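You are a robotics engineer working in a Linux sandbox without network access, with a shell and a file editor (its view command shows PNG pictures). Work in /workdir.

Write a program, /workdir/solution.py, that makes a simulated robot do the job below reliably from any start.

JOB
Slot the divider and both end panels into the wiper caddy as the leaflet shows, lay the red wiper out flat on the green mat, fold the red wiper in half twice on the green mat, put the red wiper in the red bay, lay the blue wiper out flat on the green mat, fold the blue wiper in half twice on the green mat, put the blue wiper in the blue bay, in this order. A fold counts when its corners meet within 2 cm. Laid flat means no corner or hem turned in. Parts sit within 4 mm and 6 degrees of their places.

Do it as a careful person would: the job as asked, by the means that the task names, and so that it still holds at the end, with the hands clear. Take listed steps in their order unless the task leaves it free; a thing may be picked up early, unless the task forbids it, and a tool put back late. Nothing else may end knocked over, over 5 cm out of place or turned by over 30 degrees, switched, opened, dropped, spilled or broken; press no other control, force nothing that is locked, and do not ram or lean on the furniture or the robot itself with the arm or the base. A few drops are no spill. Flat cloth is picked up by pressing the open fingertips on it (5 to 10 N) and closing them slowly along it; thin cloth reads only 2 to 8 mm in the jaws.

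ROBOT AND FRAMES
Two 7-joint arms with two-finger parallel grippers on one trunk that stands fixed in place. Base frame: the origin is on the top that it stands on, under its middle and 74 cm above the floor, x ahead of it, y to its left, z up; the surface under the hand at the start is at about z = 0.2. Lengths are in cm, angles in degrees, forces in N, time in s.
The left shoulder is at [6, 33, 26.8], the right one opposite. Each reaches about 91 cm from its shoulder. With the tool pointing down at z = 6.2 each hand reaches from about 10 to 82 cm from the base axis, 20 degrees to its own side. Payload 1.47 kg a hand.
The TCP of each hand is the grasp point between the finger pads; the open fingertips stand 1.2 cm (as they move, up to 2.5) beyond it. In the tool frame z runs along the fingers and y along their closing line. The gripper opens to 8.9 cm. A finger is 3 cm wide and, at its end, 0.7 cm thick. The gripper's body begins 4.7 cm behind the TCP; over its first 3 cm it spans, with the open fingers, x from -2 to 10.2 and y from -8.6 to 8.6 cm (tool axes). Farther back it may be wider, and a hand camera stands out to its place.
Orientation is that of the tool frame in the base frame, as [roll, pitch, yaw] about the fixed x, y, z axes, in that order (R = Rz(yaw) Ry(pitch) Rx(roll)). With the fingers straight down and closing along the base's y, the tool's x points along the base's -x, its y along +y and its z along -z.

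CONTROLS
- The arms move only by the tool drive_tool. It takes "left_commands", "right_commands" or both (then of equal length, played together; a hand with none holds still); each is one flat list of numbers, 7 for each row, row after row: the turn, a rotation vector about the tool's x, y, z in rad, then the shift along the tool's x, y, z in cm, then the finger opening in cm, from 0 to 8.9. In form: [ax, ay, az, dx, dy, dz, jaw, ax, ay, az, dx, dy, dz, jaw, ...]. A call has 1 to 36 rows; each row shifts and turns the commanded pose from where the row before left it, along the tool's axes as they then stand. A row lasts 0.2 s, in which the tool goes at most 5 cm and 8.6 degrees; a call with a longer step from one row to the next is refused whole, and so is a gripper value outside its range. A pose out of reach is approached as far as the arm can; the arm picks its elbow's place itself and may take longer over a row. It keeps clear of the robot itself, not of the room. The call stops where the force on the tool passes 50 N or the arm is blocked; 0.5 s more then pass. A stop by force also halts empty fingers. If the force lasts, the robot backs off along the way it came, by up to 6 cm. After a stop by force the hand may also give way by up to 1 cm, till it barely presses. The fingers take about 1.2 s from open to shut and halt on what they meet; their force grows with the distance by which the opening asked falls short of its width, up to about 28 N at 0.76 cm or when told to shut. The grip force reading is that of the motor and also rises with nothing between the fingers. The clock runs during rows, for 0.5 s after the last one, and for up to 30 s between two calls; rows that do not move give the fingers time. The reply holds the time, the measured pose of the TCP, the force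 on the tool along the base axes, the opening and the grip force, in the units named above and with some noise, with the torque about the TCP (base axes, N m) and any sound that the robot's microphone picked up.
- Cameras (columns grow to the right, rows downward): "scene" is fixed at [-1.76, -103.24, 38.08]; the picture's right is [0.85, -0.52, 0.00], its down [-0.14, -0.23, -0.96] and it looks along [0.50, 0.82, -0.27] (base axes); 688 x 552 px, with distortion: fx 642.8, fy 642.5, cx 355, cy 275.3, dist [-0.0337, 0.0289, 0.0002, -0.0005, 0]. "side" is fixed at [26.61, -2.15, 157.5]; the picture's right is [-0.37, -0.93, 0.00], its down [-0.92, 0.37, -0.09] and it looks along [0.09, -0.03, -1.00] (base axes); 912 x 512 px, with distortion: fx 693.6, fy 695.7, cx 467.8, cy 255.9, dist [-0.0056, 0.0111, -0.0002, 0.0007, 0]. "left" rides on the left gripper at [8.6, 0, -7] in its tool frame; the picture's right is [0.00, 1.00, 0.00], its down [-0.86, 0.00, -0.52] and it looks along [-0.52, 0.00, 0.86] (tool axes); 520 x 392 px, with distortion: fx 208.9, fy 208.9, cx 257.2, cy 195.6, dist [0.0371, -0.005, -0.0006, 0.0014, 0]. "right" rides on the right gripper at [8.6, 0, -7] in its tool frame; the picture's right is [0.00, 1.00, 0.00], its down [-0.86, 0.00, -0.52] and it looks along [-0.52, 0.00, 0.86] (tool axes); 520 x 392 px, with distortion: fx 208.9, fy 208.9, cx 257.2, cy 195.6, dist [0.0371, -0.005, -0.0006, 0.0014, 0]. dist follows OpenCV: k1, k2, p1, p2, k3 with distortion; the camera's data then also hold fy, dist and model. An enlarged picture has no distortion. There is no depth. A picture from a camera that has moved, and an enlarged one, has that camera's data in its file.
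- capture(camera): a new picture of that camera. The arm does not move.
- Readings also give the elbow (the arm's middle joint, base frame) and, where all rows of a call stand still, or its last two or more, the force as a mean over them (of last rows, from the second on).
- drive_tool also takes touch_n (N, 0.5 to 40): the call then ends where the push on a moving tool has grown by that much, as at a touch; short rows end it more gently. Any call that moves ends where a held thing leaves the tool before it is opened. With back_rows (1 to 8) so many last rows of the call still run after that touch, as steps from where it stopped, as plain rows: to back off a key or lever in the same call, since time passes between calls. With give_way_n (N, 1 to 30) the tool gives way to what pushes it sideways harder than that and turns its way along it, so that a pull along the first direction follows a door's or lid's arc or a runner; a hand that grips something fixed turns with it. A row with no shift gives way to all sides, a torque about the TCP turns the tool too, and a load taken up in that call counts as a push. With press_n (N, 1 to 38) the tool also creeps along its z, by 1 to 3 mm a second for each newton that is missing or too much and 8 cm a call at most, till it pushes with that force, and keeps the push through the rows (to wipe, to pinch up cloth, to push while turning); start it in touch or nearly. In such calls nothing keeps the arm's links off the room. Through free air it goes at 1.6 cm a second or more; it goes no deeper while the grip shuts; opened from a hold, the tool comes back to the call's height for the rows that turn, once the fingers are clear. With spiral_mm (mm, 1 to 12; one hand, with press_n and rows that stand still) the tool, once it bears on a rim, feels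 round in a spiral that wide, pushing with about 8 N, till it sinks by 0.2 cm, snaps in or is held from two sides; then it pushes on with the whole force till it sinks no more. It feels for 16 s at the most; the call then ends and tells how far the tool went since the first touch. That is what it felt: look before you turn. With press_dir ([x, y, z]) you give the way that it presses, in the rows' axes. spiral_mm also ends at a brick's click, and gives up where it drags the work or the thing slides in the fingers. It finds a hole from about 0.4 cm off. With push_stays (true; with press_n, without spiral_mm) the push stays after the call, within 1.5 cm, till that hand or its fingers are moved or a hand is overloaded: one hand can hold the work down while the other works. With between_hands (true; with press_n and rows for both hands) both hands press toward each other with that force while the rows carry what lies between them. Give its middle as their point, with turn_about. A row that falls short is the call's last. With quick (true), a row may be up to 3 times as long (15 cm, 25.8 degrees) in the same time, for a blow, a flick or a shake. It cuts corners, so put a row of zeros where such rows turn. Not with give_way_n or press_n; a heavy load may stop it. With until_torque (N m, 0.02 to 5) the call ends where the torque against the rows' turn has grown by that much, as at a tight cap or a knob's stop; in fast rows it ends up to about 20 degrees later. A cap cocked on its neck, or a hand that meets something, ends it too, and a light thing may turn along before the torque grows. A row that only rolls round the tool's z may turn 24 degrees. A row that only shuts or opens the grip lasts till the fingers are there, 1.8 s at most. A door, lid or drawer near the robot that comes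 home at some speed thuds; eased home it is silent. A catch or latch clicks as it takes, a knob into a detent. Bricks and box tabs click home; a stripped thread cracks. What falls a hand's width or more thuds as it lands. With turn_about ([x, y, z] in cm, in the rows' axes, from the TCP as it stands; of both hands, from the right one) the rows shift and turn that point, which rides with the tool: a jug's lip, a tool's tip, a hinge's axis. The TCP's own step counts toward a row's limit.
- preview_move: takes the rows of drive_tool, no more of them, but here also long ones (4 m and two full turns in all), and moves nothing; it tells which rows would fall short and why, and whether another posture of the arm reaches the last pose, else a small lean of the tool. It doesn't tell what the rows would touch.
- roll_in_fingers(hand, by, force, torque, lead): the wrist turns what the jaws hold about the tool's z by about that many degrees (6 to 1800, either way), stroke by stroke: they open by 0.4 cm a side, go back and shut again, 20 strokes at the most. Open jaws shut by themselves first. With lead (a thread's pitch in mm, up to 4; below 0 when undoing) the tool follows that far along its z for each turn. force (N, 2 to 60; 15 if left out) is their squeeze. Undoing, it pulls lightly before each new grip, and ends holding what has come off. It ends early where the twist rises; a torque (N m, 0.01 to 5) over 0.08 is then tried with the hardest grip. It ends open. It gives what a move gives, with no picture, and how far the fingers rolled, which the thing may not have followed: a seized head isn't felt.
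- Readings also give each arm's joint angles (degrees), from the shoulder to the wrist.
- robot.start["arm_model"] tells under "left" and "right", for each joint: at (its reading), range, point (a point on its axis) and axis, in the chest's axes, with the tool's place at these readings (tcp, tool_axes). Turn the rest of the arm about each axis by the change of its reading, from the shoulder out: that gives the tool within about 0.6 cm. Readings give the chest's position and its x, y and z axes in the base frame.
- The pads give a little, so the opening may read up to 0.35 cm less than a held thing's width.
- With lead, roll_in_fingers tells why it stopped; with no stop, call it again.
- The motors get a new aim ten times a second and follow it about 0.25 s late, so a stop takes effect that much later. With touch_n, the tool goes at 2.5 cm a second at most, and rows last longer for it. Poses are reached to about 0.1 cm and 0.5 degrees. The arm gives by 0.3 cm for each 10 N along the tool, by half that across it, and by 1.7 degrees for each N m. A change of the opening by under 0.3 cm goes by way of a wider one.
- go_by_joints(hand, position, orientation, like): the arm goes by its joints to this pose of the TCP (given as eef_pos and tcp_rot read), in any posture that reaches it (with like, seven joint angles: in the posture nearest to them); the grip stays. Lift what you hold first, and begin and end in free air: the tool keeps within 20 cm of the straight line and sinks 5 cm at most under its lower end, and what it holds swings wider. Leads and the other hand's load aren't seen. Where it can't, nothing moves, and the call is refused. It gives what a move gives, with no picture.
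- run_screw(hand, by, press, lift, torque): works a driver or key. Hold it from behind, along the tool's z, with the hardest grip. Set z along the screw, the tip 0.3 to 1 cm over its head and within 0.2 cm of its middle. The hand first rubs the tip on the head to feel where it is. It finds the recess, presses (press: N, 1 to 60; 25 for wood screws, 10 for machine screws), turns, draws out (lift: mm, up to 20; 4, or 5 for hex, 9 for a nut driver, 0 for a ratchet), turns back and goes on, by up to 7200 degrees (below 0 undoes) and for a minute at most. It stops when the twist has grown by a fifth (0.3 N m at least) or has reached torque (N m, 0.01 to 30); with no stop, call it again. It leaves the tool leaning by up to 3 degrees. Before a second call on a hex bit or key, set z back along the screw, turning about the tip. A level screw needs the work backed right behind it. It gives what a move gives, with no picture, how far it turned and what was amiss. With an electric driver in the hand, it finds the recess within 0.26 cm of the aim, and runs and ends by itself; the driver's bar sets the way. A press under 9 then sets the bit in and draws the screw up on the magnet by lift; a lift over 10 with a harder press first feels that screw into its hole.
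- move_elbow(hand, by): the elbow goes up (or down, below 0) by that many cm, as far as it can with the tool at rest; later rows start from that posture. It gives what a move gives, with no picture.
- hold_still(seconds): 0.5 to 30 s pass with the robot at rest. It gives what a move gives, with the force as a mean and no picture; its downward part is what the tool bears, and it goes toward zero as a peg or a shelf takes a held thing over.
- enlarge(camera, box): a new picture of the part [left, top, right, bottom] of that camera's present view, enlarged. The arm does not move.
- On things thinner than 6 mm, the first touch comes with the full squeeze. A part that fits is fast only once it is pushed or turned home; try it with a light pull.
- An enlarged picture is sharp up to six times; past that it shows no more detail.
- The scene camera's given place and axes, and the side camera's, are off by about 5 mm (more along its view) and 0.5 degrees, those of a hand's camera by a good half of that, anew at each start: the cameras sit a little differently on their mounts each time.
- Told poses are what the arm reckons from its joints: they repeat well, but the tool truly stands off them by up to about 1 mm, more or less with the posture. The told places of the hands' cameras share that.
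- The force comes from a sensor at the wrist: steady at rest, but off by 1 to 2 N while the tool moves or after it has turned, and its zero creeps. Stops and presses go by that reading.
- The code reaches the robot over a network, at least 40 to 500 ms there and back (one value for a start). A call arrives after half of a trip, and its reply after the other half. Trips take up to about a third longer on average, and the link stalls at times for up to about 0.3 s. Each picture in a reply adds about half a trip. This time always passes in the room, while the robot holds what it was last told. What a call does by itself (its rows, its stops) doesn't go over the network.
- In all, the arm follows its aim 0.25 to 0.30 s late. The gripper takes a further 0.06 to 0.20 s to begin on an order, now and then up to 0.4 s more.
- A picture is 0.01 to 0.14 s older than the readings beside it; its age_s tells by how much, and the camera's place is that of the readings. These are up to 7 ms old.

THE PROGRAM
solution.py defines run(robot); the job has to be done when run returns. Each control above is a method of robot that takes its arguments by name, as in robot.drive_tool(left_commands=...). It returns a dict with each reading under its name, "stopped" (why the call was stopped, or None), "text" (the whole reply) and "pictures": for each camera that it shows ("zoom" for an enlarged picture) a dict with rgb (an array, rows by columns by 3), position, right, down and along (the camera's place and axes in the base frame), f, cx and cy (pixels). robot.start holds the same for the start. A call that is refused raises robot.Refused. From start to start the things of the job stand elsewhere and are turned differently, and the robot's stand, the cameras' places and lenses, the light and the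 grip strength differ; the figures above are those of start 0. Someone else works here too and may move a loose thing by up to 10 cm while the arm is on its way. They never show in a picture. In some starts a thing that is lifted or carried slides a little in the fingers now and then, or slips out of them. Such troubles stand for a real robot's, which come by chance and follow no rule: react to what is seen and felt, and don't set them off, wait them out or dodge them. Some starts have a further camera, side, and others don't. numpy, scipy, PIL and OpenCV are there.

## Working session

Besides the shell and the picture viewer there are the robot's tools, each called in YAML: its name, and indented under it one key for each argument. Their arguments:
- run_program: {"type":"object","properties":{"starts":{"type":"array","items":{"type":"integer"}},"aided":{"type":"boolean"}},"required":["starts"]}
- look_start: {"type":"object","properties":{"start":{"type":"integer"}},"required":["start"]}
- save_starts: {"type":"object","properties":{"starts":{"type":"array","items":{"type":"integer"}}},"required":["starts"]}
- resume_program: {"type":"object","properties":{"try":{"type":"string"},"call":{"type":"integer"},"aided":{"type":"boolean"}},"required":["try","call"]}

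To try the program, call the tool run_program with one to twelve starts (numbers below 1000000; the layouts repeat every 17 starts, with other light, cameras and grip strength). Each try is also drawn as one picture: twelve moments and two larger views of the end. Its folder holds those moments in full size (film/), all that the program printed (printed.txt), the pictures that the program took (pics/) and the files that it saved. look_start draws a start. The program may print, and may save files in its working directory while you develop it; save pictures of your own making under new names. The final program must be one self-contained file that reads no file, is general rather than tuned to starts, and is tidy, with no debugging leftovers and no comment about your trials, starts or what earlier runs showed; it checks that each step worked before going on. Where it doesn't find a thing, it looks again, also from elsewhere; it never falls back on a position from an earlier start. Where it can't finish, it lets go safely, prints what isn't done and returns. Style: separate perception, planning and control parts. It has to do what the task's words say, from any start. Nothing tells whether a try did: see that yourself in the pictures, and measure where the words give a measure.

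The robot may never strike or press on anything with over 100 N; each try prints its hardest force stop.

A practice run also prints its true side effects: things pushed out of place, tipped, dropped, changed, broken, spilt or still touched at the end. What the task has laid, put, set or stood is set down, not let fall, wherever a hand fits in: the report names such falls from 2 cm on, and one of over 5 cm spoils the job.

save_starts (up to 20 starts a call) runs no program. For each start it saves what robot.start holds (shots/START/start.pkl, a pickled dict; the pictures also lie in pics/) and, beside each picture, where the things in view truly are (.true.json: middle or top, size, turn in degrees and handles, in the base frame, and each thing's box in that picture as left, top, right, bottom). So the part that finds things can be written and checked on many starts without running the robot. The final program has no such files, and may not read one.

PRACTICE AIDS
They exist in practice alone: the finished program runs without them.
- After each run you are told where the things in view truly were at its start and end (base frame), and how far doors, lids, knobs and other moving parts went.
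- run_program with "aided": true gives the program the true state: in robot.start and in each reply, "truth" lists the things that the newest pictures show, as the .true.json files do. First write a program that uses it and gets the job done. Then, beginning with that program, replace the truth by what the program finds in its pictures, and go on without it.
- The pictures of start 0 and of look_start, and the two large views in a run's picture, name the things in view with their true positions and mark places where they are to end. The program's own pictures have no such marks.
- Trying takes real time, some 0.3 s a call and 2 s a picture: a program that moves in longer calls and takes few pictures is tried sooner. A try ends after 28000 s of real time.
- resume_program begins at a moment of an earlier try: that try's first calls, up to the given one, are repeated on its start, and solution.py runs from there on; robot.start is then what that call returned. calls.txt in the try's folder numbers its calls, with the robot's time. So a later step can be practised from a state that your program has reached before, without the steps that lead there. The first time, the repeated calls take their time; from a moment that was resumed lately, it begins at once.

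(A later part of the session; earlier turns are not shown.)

```bash
cd /workdir; wc -l src/*.py; cat src/e_plan.py
```

```text
   142 src/a_head.py
   191 src/b_view.py
   212 src/c_things.py
   249 src/d_cloth.py
   671 src/e_plan.py
   325 src/f_rig.py
   440 src/g_job.py
   164 src/x_base.py
   135 src/z_dev.py
  2529 total


# ---------------------------------------------------------------- planning: reach and room

TRAVEL_HEIGHT, PERCH_HEIGHT = 15.0, 34.0
MOST_TWIST, ARMS_APART = 163.0, 2.4
TIP_ON_CLOTH = 2.9
LOOK_PITCH = 12.0


def azimuth(hand, xy):
    return float(heading(np.asarray(xy[:2]) - SHOULDER[hand]))


def wound(hand, xy, yaw):
    """The count of a yaw that lies in the middle turn of the wrist at a place."""
    middle = azimuth(hand, xy) + 180 * SIDE[hand]
    return middle + wrap(yaw - middle)


def winding(hand, p):
    """The angle of the wrist's last joint at a pose, with the arm in its natural posture."""
    return SIDE[hand] * (p[3] - azimuth(hand, p)) - 180


def twist(hand, p):
    return abs(winding(hand, p))


def natural_posture(hand, p):
    return [-SIDE[hand] * azimuth(hand, p), -30.0, 0.0, 140.0, 0.0, 70.0, winding(hand, p)]


def strain(hand, p):
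    """By how much a pose is too far (above 0) or too near (below 0) for the arm."""
    finger = attitude(p).apply([0, 0, 1.0])
    wrist = p[:3] - 26.9 * finger - lift(SHOULDER[hand], 26.8)
    sideways = wrist - (wrist @ finger) * finger
    far = norm(wrist - 7.6 * unit(sideways)) - 62.5
    return max(far, 0.0) + min(norm(wrist[:2]) - 19.0, norm(wrist) - 23.0, 0.0)


def eased(hand, p):
    """The pose, leaned toward or away from the shoulder as far as the arm needs."""
    q = p.copy()
    for _ in range(15):
        excess = strain(hand, q)
        if excess == 0:
            break
        q[4:6] += leaning(along(azimuth(hand, p)), -3 * np.sign(excess))
    return q


def hand_points(p):
    """Points on the outside of the hand."""
    tip, body = p[6] / 2 + 0.7, 6.3 + 0.26 * p[6]
    half = [(1.5, tip, 2.4), (-1.5, tip, 2.4), (1.8, tip + 2.6, -1.5), (-1.8, tip + 2.6, -1.5),
            (2, body, -4.7), (-2, body, -4.7), (10.2, 2.5, -4.7), (12, 2.5, -8),
            (4, 6.5, -12), (-4, 6.5, -12), (7, 7, -24), (-7, 7, -24)]
    return p[:3] + attitude(p).apply([(x, y * s, z) for x, y, z in half for s in (-1, 1)])


def arm_balls(hand, p):
    """Centres and radii of balls that enclose the hand, the wrist and half of the forearm."""
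    body, shoulder = 3.0 + 0.26 * p[6], lift(SHOULDER[hand], 26.8)
    balls = np.array([(0, 0, 0, 1.6 + p[6] / 2), (0, body, -6.5, 3.4), (0, -body, -6.5, 3.4), (4.5, 0, -7, 3.2),
                      (9, 0, -7.5, 3.2), (0, 0, -13, 5.2), (0, 0, -19, 5.2), (0, 0, -25, 5.2)])
    centres = p[:3] + attitude(p).apply(balls[:, :3])
    finger, back = unit(p[:3] - centres[-1]), shoulder - centres[-1]
    wrist = centres[-1] + 7.6 * unit(back - (back @ finger) * finger)
    elbow = (wrist + shoulder) / 2 + [0, 0, np.sqrt(max(0.0, 32.5 ** 2 - norm(wrist - shoulder) ** 2 / 4))]
    return np.vstack([centres, wrist + np.outer([0, 0.25, 0.5], elbow - wrist)]), np.append(balls[:, 3], [5.5] * 3)


def clearance(poses):
    """The least distance between the two arms at these poses."""
    (a, ra), (b, rb) = (arm_balls(hand, poses[hand]) for hand in HANDS)
    return (norm(a[:, None] - b) - ra[:, None] - rb).min()


def fouls(p, points, margin=0.4):
    """Whether any of the points lies in the hand."""
    x, y, z = attitude(p).inv().apply(points - p[:3]).T
    tip = p[6] / 2 + 0.7
    half = np.interp(-z, [-2.5, 1.5, 4.7], [tip, tip + 2.6, 6.3 + 0.26 * p[6]])
    body = (z < 2.5 + margin) & (np.abs(x) < 2 + margin) & (np.abs(y) < half + margin)
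    return bool((body | ((z < margin - 4.7) & (x > 0) & (x < 12) & (np.abs(y) < 2.5 + margin))).any())


@dataclass
class Table:
    """What is known of the work place."""
    caddy: Frame = None
    mat: Mat = None
    sighted: dict = field(default_factory=dict)

    def in_leaflet(self, points, margin=0.6):
        local = self.mat.frame.into(points[..., :2])
        behind = local[..., 0] - self.mat.depth(local[..., 1]) - LEAFLET_SLOPE * points[..., 2]
        return ((behind > -margin) & (points[..., 2] < LEAFLET_TOP + margin)
                & (local[..., 1] > LEAFLET_SPAN[0]) & (local[..., 1] < LEAFLET_SPAN[1]))

    def in_caddy(self, points, margin=0.6):
        local = np.abs(self.caddy.into(points[..., :2]))
        height = np.where(local[..., 0] > SLOT_PITCH - 2, CADDY_FLOOR + PANEL_HEIGHT["end panel"], CADDY_RIM)
        return (local < CADDY_HALF + margin).all(-1) & (points[..., 2] < height + margin)

    def roomy(self, p, caddy=True):
        """Whether the hand at this pose is clear of the leaflet and the caddy."""
        points = hand_points(p)
        return not ((self.mat and self.in_leaflet(points).any())
                    or (caddy and self.caddy and self.in_caddy(points).any()))

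    def beside_caddy(self, xy):
        """Whether loose things of the job may lie at a place."""
        local = self.caddy.into(xy)
        return ((local[..., 1] > CADDY_HALF[1] + 1) & (local[..., 0] > -42) & (local[..., 0] < 32)
                & ~self.in_leaflet(lift(xy, 0.0), margin=0.0))

    def free_span(self):
        """The free stretch of the mat along its y."""
        wall = self.mat.frame.into(self.caddy.out([[-CADDY_HALF[0], CADDY_HALF[1]], CADDY_HALF]))
        return wall[:, 1].max(), 0.0

    def spot(self, width=WIPER):
        """Where a wiper is to lie open, as nearly between the arms as can be, and half the mat's depth there."""
        low, high = self.free_span()
        y = max(min(self.mat.frame.into([30.0, 0.0])[1], high - width / 2 - 1.5), low + 22.5)
        depth = min(self.mat.depth(y - WIPER / 2), self.mat.depth(y + WIPER / 2))
        return Frame(self.mat.frame.out([depth / 2, y]), self.mat.frame.angle), depth / 2

    def on_mat(self, outline):
        """The share of an outline's area that lies on the mat."""
        local = self.mat.frame.into(outline.points)
        return area_of(np.clip(local, [0.0, -np.inf], [np.inf, 0.0])) / area_of(local)

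    def bay(self, colour, turn=0.0):
        return Frame(self.caddy.out([BAY_AT[colour], 0.0]), self.caddy.angle + turn)

    def suits(self, hand, poses):
        """Whether the hand has room at all of the poses, and its wrist the turn."""
        return all(self.roomy(p) and twist(hand, p) < MOST_TWIST for p in poses)


def viewpoint(hand, target, height, yaw):
    """A pose from which the hand's camera looks down on a place, from aside if the arm needs that."""
    back = -along(azimuth(hand, target))
    upright = attitude(pose(target, 0, yaw, OPEN, leaning(along(yaw), LOOK_PITCH)))
    for aside in (0, 4, -4, 8, -8, 12, -12, 16, 20, 25, 30, 35):
        rotation = Rotation.from_rotvec(lift(leaning(back, np.degrees(np.arctan2(aside, height))), 0), degrees=True) * upright
        position = lift(target + aside * back, height) - rotation.apply(CAMERA_AT)
        p = pose_from(position, rotation, pose(target, 0, wound(hand, position, yaw), OPEN))
        if strain(hand, p) == 0:
            break
    return p


def resting(hand, turn=0.0):
    xy = SHOULDER[hand] + [34.0, 28.0 * SIDE[hand]]
    return pose(xy, 32.0, azimuth(hand, xy) + (180 + turn) * SIDE[hand], OPEN)


def outside(hand, p, radius):
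    """The pose, moved away from the arm's base till it is at least so far from it."""
    offset = p[:2] - SHOULDER[hand]
    return moved(p, max(0.0, radius - norm(offset)) * unit(offset))


def perches(poses):
    """Poses in free air near the present ones, far enough apart for the arms to change their posture."""
    places = {hand: SHOULDER[hand] + np.clip(norm(p[:2] - SHOULDER[hand]), 28, 44) * along(azimuth(hand, p))
              for hand, p in poses.items()}
    lack = max(0.0, 36.0 - (places["left"][1] - places["right"][1])) / 2
    high = {hand: outside(hand, pose(places[hand] + [0.0, SIDE[hand] * lack], PERCH_HEIGHT, 0.0, p[6]), 28.0)
            for hand, p in poses.items()}
    return {hand: wound_like(hand, high[hand], p) for hand, p in poses.items()}


def wound_like(hand, p, other):
    """The pose, turned so that the wrist is wound as at another one."""
    return pose(p, p[2], other[3] + azimuth(hand, p) - azimuth(hand, other), p[6], p[4:6])


def route(hand, start, goal, height=TRAVEL_HEIGHT, aside=0.0):
    """Up, out to the arm's own side if asked, round its base and down: always six poses."""
    up, over = moved(start, z=max(start[2], height)), moved(goal, z=max(goal[2], height))
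    radius = min(norm(up[:2] - SHOULDER[hand]), norm(over[:2] - SHOULDER[hand]), 30.0)
    away, beside = (outside(hand, moved(p, (0.0, SIDE[hand] * aside)), radius) for p in (up, over))
    for p, near in ((away, up), (beside, over)):
        p[3] += azimuth(hand, p) - azimuth(hand, near) if twist(hand, p) > max(160, twist(hand, near)) else 0.0
    return [up, away, outside(hand, (away + beside) / 2, radius), beside, over, goal]


# ---------------------------------------------------------------- planning: panels

SLOTS = (("divider", 0.0), ("end panel", SLOT_PITCH), ("end panel", -SLOT_PITCH))
GRIP_DEPTH = {"divider": 0.5, "end panel": 2.0}
PANEL_JAW, CARRY_OVER = 3.0, 9.8
PANEL_HOLDS = ((0, 0.0), (12, 0.0), (-12, 0.0), (24, 1.2), (-20, -0.8), (34, 2.2), (12, 4.5), (24, 5.0), (36, 5.5),
               (-12, -4.5), (48, 6.5))


def panel_grip(hand, panel, flip, pitch, offset):
    yaw = wound(hand, panel.frame.origin, panel.frame.angle + flip)
    depth = GRIP_DEPTH[panel.kind] * (1.0 if pitch < 30 else 0.6)
    return pose(panel.frame.origin + offset * along(yaw), panel.top - depth, yaw, PANEL_JAW, leaning(along(yaw), pitch))


def seated(table, kind, slot):
    return Panel(kind, Frame(table.caddy.out([slot, 0.0]), table.caddy.angle + 90), CADDY_FLOOR)


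def way_into_slot(place, goal, end):
    """Dip one lower corner of the panel into the slot, draw it up to the wall, level the panel and lower it."""
    u = end * along(goal.frame.angle)
    corner, rim, way = lift(goal.frame.origin + PANEL_HALF * u, goal.floor), CADDY_RIM - CADDY_FLOOR, []
    for angle, slide, height in ((6, -0.35, rim + 1.0), (6, -0.35, rim - 0.6), (6, 0.18, rim - 0.6),
                                 (0, 0.2, rim - 0.6), (0, 0.0, rim - 0.9), (0, 0.0, -1.0)):
        turn = Rotation.from_rotvec(lift(leaning(u, angle), 0), degrees=True)
        position = corner + turn.apply(place[:3] - corner) + lift(slide * u, height)
        way.append(pose_from(position, turn * attitude(place), moved(place, jaw=0.0)))
    return way


def set_aside(table, panel, others):
    """The panel as it would stand at the freest place of the mat."""
    mat, (low, high) = table.mat.frame, table.free_span()
    places = [Panel(panel.kind, Frame(mat.out([x, y]), mat.angle + turn))
              for x in (11.0, 17.0) for y in np.arange(low + 12, high - 8, 4.0) for turn in (0, 90)]
    return max(places, key=lambda place: min(15.0, *map(place.distance, others)) - norm(place.frame.origin - panel.frame.origin) / 20)


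def transfers(table, panel, goal, others):
    """Ways to take a panel to a goal, as (hand, flip at the pick, flip at the goal, pitch, offset), easiest first."""
    ways = []
    for hand, take, put, (pitch, offset) in itertools.product(HANDS, (0, 180), (0, 180), PANEL_HOLDS):
        ends = panel_grip(hand, panel, take, pitch, offset), panel_grip(hand, goal, put, pitch, offset)
        if (all(table.roomy(p, caddy=False) and twist(hand, p) < 160 and abs(strain(hand, p)) < 4 for p in ends)
                and not any(fouls(ends[0], other.ridge()) for other in others)):
            cost = (abs(pitch) / 6 + abs(offset) / 2 + abs(ends[0][3] - ends[1][3]) / 90 + 3 * (hand == "left")
                    + sum(abs(strain(hand, p)) + max(0, twist(hand, p) - 110) / 15 for p in ends))
            ways.append((cost, (hand, take, put, pitch, offset)))
    return [way for _, way in sorted(ways, key=lambda way: way[0])]


def righting_ways(panel):
    """One hand and its path that presses the raised edge of a toppled panel's foot back and down, till the panel stands."""
    back, jaw, options = -panel.frame.axes[1], 6.0, []
    for hand, (flip, lean) in itertools.product(HANDS, ((90, 12.0), (-90, 18.0))):
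        yaw, path = wound(hand, panel.frame.origin, panel.frame.angle + flip), []
        for tilt in np.radians(np.linspace(panel.tilt, 5.0, 7)):
            p = pose(panel.frame.origin + (2 * FOOT_HALF[1] * np.cos(tilt) - 0.2 * np.sin(tilt)) * back,
                     panel.floor + 2 * FOOT_HALF[1] * np.sin(tilt) + 0.2 * max(0.0, np.cos(tilt)), yaw, jaw, leaning(back, lean))
            p[:3] -= attitude(p).apply([-0.8 * np.sign(flip), 0.0, 2.0])
            path.append(p)
        options.append((lean + twist(hand, path[0]) / 9 + abs(norm(path[0][:2] - SHOULDER[hand]) - 42), hand, path))
    return [option[1:] for option in sorted(options, key=lambda option: option[0])]


# ---------------------------------------------------------------- planning: holding and stroking cloth

TIP = 2.5
PINCH_INSET = 1.8
HEM_JAW, HEM_DEPTH, TIP_JAW, TIP_DEPTH = 4.2, 3.0, 4.4, 3.3
STROKE_JAW, STROKE_INSET = 0.4, 2.9


def fingertips_at(hand, xy, z, yaw, jaw, tilt=(0.0, 0.0)):
    """A pose, leaned as far as the arm needs, with the fingertips where an upright hand would have them."""
    p = eased(hand, pose(xy, z, yaw, jaw, tilt))
    p[:3] -= TIP * (attitude(p).apply([0, 0, 1.0]) + [0, 0, 1])
    p[2] += np.sin(np.radians(norm(p[4:6])))
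    return p


@dataclass
class Pinch:
    """Where the jaws shut on a wiper, which way its edge lies from there, and how wide they start.
    The hand leans away from the other one by its splay, and turns by its skew once the wiper is up."""
    place: np.ndarray
    outward: np.ndarray
    width: float
    splay: float = 0.0
    skew: float = 0.0


def hem_pinch(point, u, inward):
    return Pinch(point + PINCH_INSET * u + HEM_DEPTH * inward, -inward, HEM_JAW)


def tip_pinch(tip):
    return Pinch(tip.point + TIP_DEPTH * tip.inward, -tip.inward, TIP_JAW)


def on_one_layer(pinch, tip, surface, deeper):
    """The pinch, moved in from a square tip till no edge runs under the fingers, so that it takes one layer only."""
    if abs(tip.angle - 90) > 16 or tip.roughness > 0.3:
        return pinch
    reach = pinch.width / 2 + 0.5

    def cost(shift):
        under = patch(pinch.place + shift * tip.inward, pinch.outward, (-reach, reach), (-1.4, 1.4))
        return max(surface.clutter(under), 0.06) + shift / 40

    return replace(pinch, place=pinch.place + min(np.arange(deeper, 6.1, 0.75), key=cost) * tip.inward)


def pair_pinches(first, second, is_hem, surface, deeper):
    """Pinches at two tips: across the hem between them at a square corner, else across the tip."""
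    u, pinches = unit(second.point - first.point), []
    for tip, arm, side in ((first, first.forward, 1), (second, second.backward, -1)):
        square = is_hem and tip.angle > 68 and arm @ u * side > 0.87
        pinch = hem_pinch(tip.point, arm, side * across(arm)) if square else tip_pinch(tip)
< truncated lines 325-433 >
...ners(sheet, past):
    """The corners of a nearly flat wiper that are to be ironed; one that is still far off gets a second pass."""
    return [k for k, curl in enumerate(sheet.curls)
            if sheet.open and sheet.cover > 0.96 and curl > (0.55, 0.9, np.inf)[past.ironed.count(k)]]


def ironing_ways(table, corner, outward, at):
    """One hand and its two poses: the inner finger rests on the cloth while the outer one slides off its corner."""
    options = []
    for hand, flip, slant in itertools.product(HANDS, (90, -90), (0, 20, -20, 38, -38)):
        u, yaw = along(heading(outward) + slant), wound(hand, corner, heading(outward) + slant + flip)
        path = [fingertips_at(hand, corner - outward - back * u, TIP_ON_CLOTH, yaw, jaw) for back, jaw in ((5.2, STROKE_JAW), (2.4, 6.0))]
        if table.suits(hand, path) and all(norm(p[4:6]) < 14 and abs(p[4:6] @ across(u)) < 2.5 for p in path):
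            options.append((abs(slant) + abs(yaw - at[hand][3]) / 6 + twist(hand, path[0]) / 9 + norm(corner - at[hand][:2]) / 2, hand, path))
    return [option[1:] for option in sorted(options, key=lambda option: option[0])]


def slides_for(table, sheet, past):
    """Slides (leading side, shift) that roll out the worst hem of an open wiper or centre a flat one, best first."""
    spot, room = table.spot()
    if not sheet.open or abs(sheet.frame.angle - spot.angle) > 20:
        return []
    outward = along(sheet.frame.angle + np.array([270.0, 0.0, 90.0, 180.0]))
    (x, y), (wall, edge) = spot.into(sheet.points).T, np.array(table.free_span()) - table.mat.frame.into(spot.origin)[1]
    free = y.min() - wall - 6.0, room - 0.4 - x.max(), edge + 1.0 - y.max(), x.min() + room + 4.0
    home = np.array([0.3 - x.mean(), min(0.0, edge - 1.0 - y.max()) + max(0.0, wall + 7.0 - y.min())]) @ spot.axes
    if sheet.fault < (1.0 if past.slides < 2 else 1.35):
        wanted = [(int((outward @ home).argmax()), (outward @ home).max())]
    else:
        suspect = sheet.rucks + sheet.dents / 40 - (0 if past.trail is None else 0.012 * outward @ past.trail)
        worst = int(suspect.argmax())
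        lack = WIPER - min(norm(sheet.points[k] - sheet.points[k - 1]) for k in (worst, worst - 2))
        wanted = [((worst + 2) % 4, np.clip(2 * lack + 1.5, 3.0, 7.0)), (worst, 3.5)]
    slides = []
    for (side, amount), part in itertools.product(wanted, (1.0, 0.7)):
        length, sideways = part * min(amount, free[side]), across(outward[side])
        if length > min(1.6, 0.6 * amount) and length > 0.5:
            slides.append((side, length * outward[side] + np.clip(home @ sideways, -length / 4, length / 4) * sideways))
    return slides


def slide_strokes(sheet, side, shift):
    """Sets of strokes that draw a wiper along by one side: at its corners, parting a little to keep that side
    straight; where the hands do not get there, farther in, or at its middle."""
    first, second = (corner.point + STROKE_INSET * corner.inward for corner in (sheet.corners[side], sheet.corners[(side + 1) % 4]))
    u, apart = unit(second - first), 0.12 * norm(shift)
    pairs = [[(first + a * u, shift - apart * u), (second - b * u, shift + apart * u)] for a, b in ((0, 0), (5, 0), (0, 5))]
    return pairs + [[((first + second) / 2, shift)]]


def abreast(table, pinches, angle):
    """The holds that come side by side when turned to an angle, each with the way that their edge then faces."""
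    found = []
    for splays, direction in itertools.product(SPLAYS, (1, -1)):
        right, left = (replace(pinch, splay=splay) for pinch, splay in zip(pinches[::direction], splays))
        turn = float(wrap(heading(left.place - right.place) - 90 - angle))
        if abs(turn) < 105 and norm(left.place - right.place) > 9:
            frame = Frame((left.place + right.place) / 2, angle + turn)
            found += [(abs(turn) - 15 * direction + 2 * np.abs(splays).sum(), hold, direction)
                      for hold in holds(frame, {"left": left, "right": right}) if hold.fits(table)]
    return [option[1:] for option in sorted(found, key=lambda option: option[0])]


def laying_ways(room, direction, is_hem):
    """Ways (x, z, lean) to lower a hanging wiper and draw it along the mat, longest drag first."""
    length = WIPER - HEM_DEPTH
    if direction > 0:
        end = room - 2.5 if is_hem else 5.5
        styles = [(room - 4 - length - drag, end, lean, -16.0 * is_hem) for drag, lean in ((4, 8), (4, 22), (1, 22), (-2, 30))]
    else:
        land = 1.2 - room
        styles = [(land, land + length + drag, 0.0, 0.0) for drag in (4.5, 2.5, 0.5, -2.5)]
    return [[(direction * x, z, lean) for x, z, lean in
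             ((land, 30.0, first), (land, 26.5, first), (land + 4, 24.0, first), (end - 2.5, 9.0, last),
              (end, 6.0, last), (end, 3.4, last))] for land, end, first, last in styles]


def spreading_ways(table, pinches, is_hem):
    """Holds with two pinches, each with its way to lay the wiper and that way's frame, easiest first."""
    spot, room = table.spot(WIPER if is_hem else 1.4 * WIPER)
    for style, (hold, direction) in itertools.product(range(4), abreast(table, pinches, spot.angle)):
        yield hold, laying_ways(room, direction if is_hem else 1, is_hem)[style], spot


def kite_way(table, hand, grip, outward, direction):
    """One hand's path that hangs a wiper from a corner and lays it out along the mat."""
    spot, _ = table.spot()
    low, _ = table.free_span()
    wall = low - table.mat.frame.into(spot.origin)[1]
    tail, head = (wall + 3.0, wall + 39.0) if direction > 0 else (wall + 46.5, wall + 9.5)
    turn = wrap(spot.angle + 90 * direction - heading(outward))
    yaw = wound(hand, spot.origin, grip[3] + turn)
    raised = grip[:2] + [min(0.0, 0.6 * (spot.origin[0] - grip[0])), 0.0]
    way = [(grip[:2], grip[2] + 8.0, grip[3]), (raised, 30.0, grip[3]), ([spot.origin[0], raised[1]], 44.0, (grip[3] + yaw) / 2),
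           (spot.out([0, tail - direction]), 44.0, yaw), (spot.out([0, tail]), 37.0, yaw),
           (spot.out([0, tail + 8 * direction]), 31.0, yaw), (spot.out([0, head - 2 * direction]), 8.0, yaw),
           (spot.out([0, head]), 6.0, yaw), (spot.out([0, head - 2 * direction]), 3.4, yaw)]
    return [eased(hand, pose(xy, z, a, 0.0)) for xy, z, a in way]


def kite_ways(table, pinch, at):
    """One hand, its grip, its path and the way that it draws the wiper out, easiest first."""
    options = []
    for hand, flip, direction in itertools.product(HANDS, (90, -90), (1, -1)):
        yaw = wound(hand, pinch.place, heading(pinch.outward) + flip)
        grip = fingertips_at(hand, pinch.place, TIP_ON_CLOTH, yaw, pinch.width)
        way = kite_way(table, hand, grip, pinch.outward, direction)
        if strain(hand, grip) == 0 and norm(grip[4:6]) < 13 and table.suits(hand, [grip, *way]):
            cost = (abs(way[-1][3] - yaw) + abs(yaw - at[hand][3]) / 2 + 3 * norm(way[3][4:6])
                    + 10 * norm(way[-1][4:6]) + 30 * norm(grip[4:6]) + 2 * norm(pinch.place - SHOULDER[hand]))
            options.append((cost, hand, grip, way, direction * along(table.mat.frame.angle + 90)))
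    return [option[1:] for option in sorted(options, key=lambda option: option[0])]


# ---------------------------------------------------------------- planning: folding and stowing

# A wiper is folded by lifting both ends of its middle line till the halves hang together, and laying it over.
FOLD_LAY = ((-10.3, 17.7), (-8.3, 15.3), (-5.3, 14.5), (-1.3, 12.3), (3.7, 7.9), (7.2, 4.7), (8.7, 3.4))
FOLD_LANDS = 2.6
FOLD_TURNS = (0, 16, -16, 32, -32, 48, -48, 64, -64)

# The pinches at the two ends of the middle line: (inset, opening, splay).
OPEN_PINCHES = ((1.9, 4.0, 0.0), (1.9, 4.0, 0.0))
CREASE_PINCH = (1.6, 4.2, 3.0)

# A sweep gathers an edge against the inner finger: (outer finger, inner finger, roll), measured in from that edge.
STOW_SWEEP = ((-1.2, 4.0, 2.5), (4.0, 4.0, 5.0))
BAY_WAY = ((-13.0, 23.0), (-12.0, 16.0), (-4.0, 12.0), (2.0, 9.0), (4.6, 6.5), (4.0, 4.9))


@dataclass
class Peel:
    """Fingertips take only the layer that they touch. So where two hems lie on each other, they first push the upper
    one in a little, leaning outward by so much, and then rock back onto the lower one."""
    lean: float
    inset: float
    push: float

    @property
    def pinch(self):
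        return self.inset + self.push, 4.2, 24.0


PEELS = (Peel(12.0, 0.42, 0.8), Peel(-6.0, 0.6, 0.9), Peel(-6.0, 0.6, 1.3))


@dataclass
class Fold:
    """A hold on a wiper's middle line, and the frame along whose x it is laid over, forward (1) or backward (-1)."""
    hold: Hold
    frame: Frame
    way: int
    peel: Peel = None

    @property
    def result(self):
        """Where the folded wiper will lie, with x toward its crease."""
        return Frame(self.frame.out([self.way * FOLD_LANDS, 0.0]), self.frame.angle + 90 - 90 * self.way)

    def paths(self):
        """The hands' paths: the grips, three poses on the way up, and the lay."""
        hold, (x, top) = self.hold, FOLD_LAY[0]
        between = Frame((hold.frame.origin + self.frame.out([self.way * x, 0.0])) / 2, self.frame.angle - hold.turn(self.frame) / 2)
        stages = [(hold.frame, 0.0, 6.5), (hold.frame, 0.0, top), (between, 0.0, top)]
        stages += [(self.frame, self.way * x, z) for x, z in FOLD_LAY]
        return {hand: [grip, *(hold.pose(hand, *stage) for stage in stages)] for hand, grip in hold.grips().items()}

    def peeling(self):
        """The hands' paths before the grips. The one at the hems, named first, pushes the upper hem in while the other waits."""
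        (hand, pinch), (other, far) = self.hold.pinches.items()
        inward, grips = unit(far.place - pinch.place), self.hold.grips()
        push = [fingertips_at(hand, pinch.place - back * inward, TIP_ON_CLOTH, grips[hand][3], pinch.width, leaning(-inward, self.peel.lean))
                for back in (self.peel.push, 0.0)]
        waiting = eased(other, moved(grips[other], 7.0 * inward + [0.0, 5.0 * SIDE[other]], dz=9.0))
        return {hand: push + [grips[hand]] * 2, other: [waiting] * 3 + [moved(grips[other], inward, dz=1.5)]}

    def whole_paths(self):
        before = self.peeling() if self.peel else {hand: [] for hand in HANDS}
        return {hand: before[hand] + path for hand, path in self.paths().items()}

    def cost(self, table):
        """How awkward the fold is for the arms; infinite where they cannot make it."""
        if not self.hold.fits(table):
            return np.inf
        paths = self.whole_paths()
        gap = min(clearance(dict(zip(paths, step))) for step in zip(*paths.values()))
        if gap < ARMS_APART or not all(table.suits(hand, path) and not any(strain(hand, p) for p in path) for hand, path in paths.items()):
            return np.inf
        return (abs(self.hold.turn(self.frame)) / 3 - min(gap, 6.0)
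                + sum(max(0.0, max(twist(hand, p) for p in path) - 120) / 12 + np.ptp([norm(p[4:6]) for p in path[-10:]]) / 2
                      for hand, path in paths.items()))


def folds(table, line, turn, peel=None):
    """Folds along a line, with the wiper turned by so much in the air, as (cost, fold), easiest first."""
    u, spot, sizes = unit(line[1] - line[0]), table.spot()[0], (peel.pinch, CREASE_PINCH) if peel else OPEN_PINCHES
    pinches = [Pinch(end + inset * way, across(u), opening, splay) for end, way, (inset, opening, splay) in zip(line, (u, -u), sizes)]
    frame = Frame((pinches[0].place + pinches[1].place) / 2, float(heading(u)) - 90)
    found = [Fold(hold, Frame(spot.origin, frame.angle + turn), way, peel)
             for order in (HANDS, HANDS[::-1]) for hold in holds(frame, dict(zip(order, pinches))) for way in (1, -1)]
    return sorted((pair for pair in ((fold.cost(table), fold) for fold in found) if pair[0] < np.inf), key=lambda pair: pair[0])


def first_folds(table, sheet):
    """Folds of an open wiper, easiest first, counting in the second fold that each one leads to."""
    middles = (sheet.square_corners + np.roll(sheet.square_corners, -1, 0)) / 2
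    sequels, last = {}, []
    for turn in FOLD_TURNS:
        options = []
        for cost, fold in folds(table, middles[::2], turn) + folds(table, middles[1::2], turn):
            key = round(float(wrap(fold.result.angle)))
            if key not in sequels:
                line = fold.result.out([[-WIPER / 4, 0.0], [WIPER / 4, 0.0]])
                sequels[key] = min((cost for cost, _ in folds(table, line, 0, PEELS[0])), default=np.inf)
            (options if sequels[key] < np.inf else last).append((cost + sequels[key], fold))
        yield from (fold for _, fold in sorted(options, key=lambda option: option[0]))
    yield from (fold for _, fold in last)


def second_folds(table, strip, peel):
    return (fold for turn in FOLD_TURNS for _, fold in folds(table, strip.middle_line(), turn, peel))


def stowing_ways(table, colour, folded):
    """One hand, its sweep at the middle of a folded wiper's crease, its way into the bay and that way's direction."""
    crease = Frame(folded.middle_line()[1], folded.frame.angle + 180)
    outward, options = -along(crease.angle), []
    for hand, flip, side in itertools.product(HANDS, (90, -90), (90, -90)):
        yaw, bay = wound(hand, crease.origin, heading(outward) + flip), table.bay(colour, side)
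        turned = wound(hand, bay.origin, bay.angle + flip)
        sweep = [fingertips_at(hand, crease.out([(outer + inner) / 2, 0.0]), TIP_ON_CLOTH, yaw, inner - outer, leaning(outward, roll))
                 for outer, inner, roll in STOW_SWEEP]
        way = [fingertips_at(hand, crease.out([STOW_SWEEP[-1][0] - s, 0.0]), z, yaw, 0.0) for s, z in ((0.5, 6.0), (1.0, 23.0))]
        way += [fingertips_at(hand, bay.out([s, 0.0]), z, turned, 0.0) for s, z in BAY_WAY]
        if table.suits(hand, sweep) and all(twist(hand, p) < MOST_TWIST and table.roomy(p, caddy=False) for p in way):
            cost = abs(turned - yaw) + 10 * norm(way[-1][4:6]) + 10 * norm(sweep[0][4:6]) + twist(hand, way[-1]) / 4
            options.append((cost + norm(bay.origin - SHOULDER[hand]), hand, sweep, way, along(bay.angle)))
    return [option[1:] for option in sorted(options, key=lambda option: option[0])]


def unstowing_ways(table, colour):
    """One hand, its grip on a wiper in its bay and its way back to the mat; the camera stays over the divider."""
    bay, (spot, _) = table.bay(colour), table.spot()
    place = bay.out([-np.sign(BAY_AT[colour]), 0.0])
    for hand in sorted(HANDS, key=lambda hand: norm(place - SHOULDER[hand])):
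        yaw = wound(hand, place, bay.angle + 180 * (BAY_AT[colour] < 0))
        grip = fingertips_at(hand, place, TIP_ON_CLOTH + CADDY_FLOOR, yaw, TIP_JAW)
        way = [eased(hand, wound_like(hand, pose(xy, z, 0.0, 0.0), grip)) for xy, z in
               ((place, 12.0), (place, 36.0), (spot.out([0.0, -6.0]), 36.0), (spot.out([0.0, -6.0]), 14.0), (spot.origin, 4.0))]
        yield hand, grip, way
```

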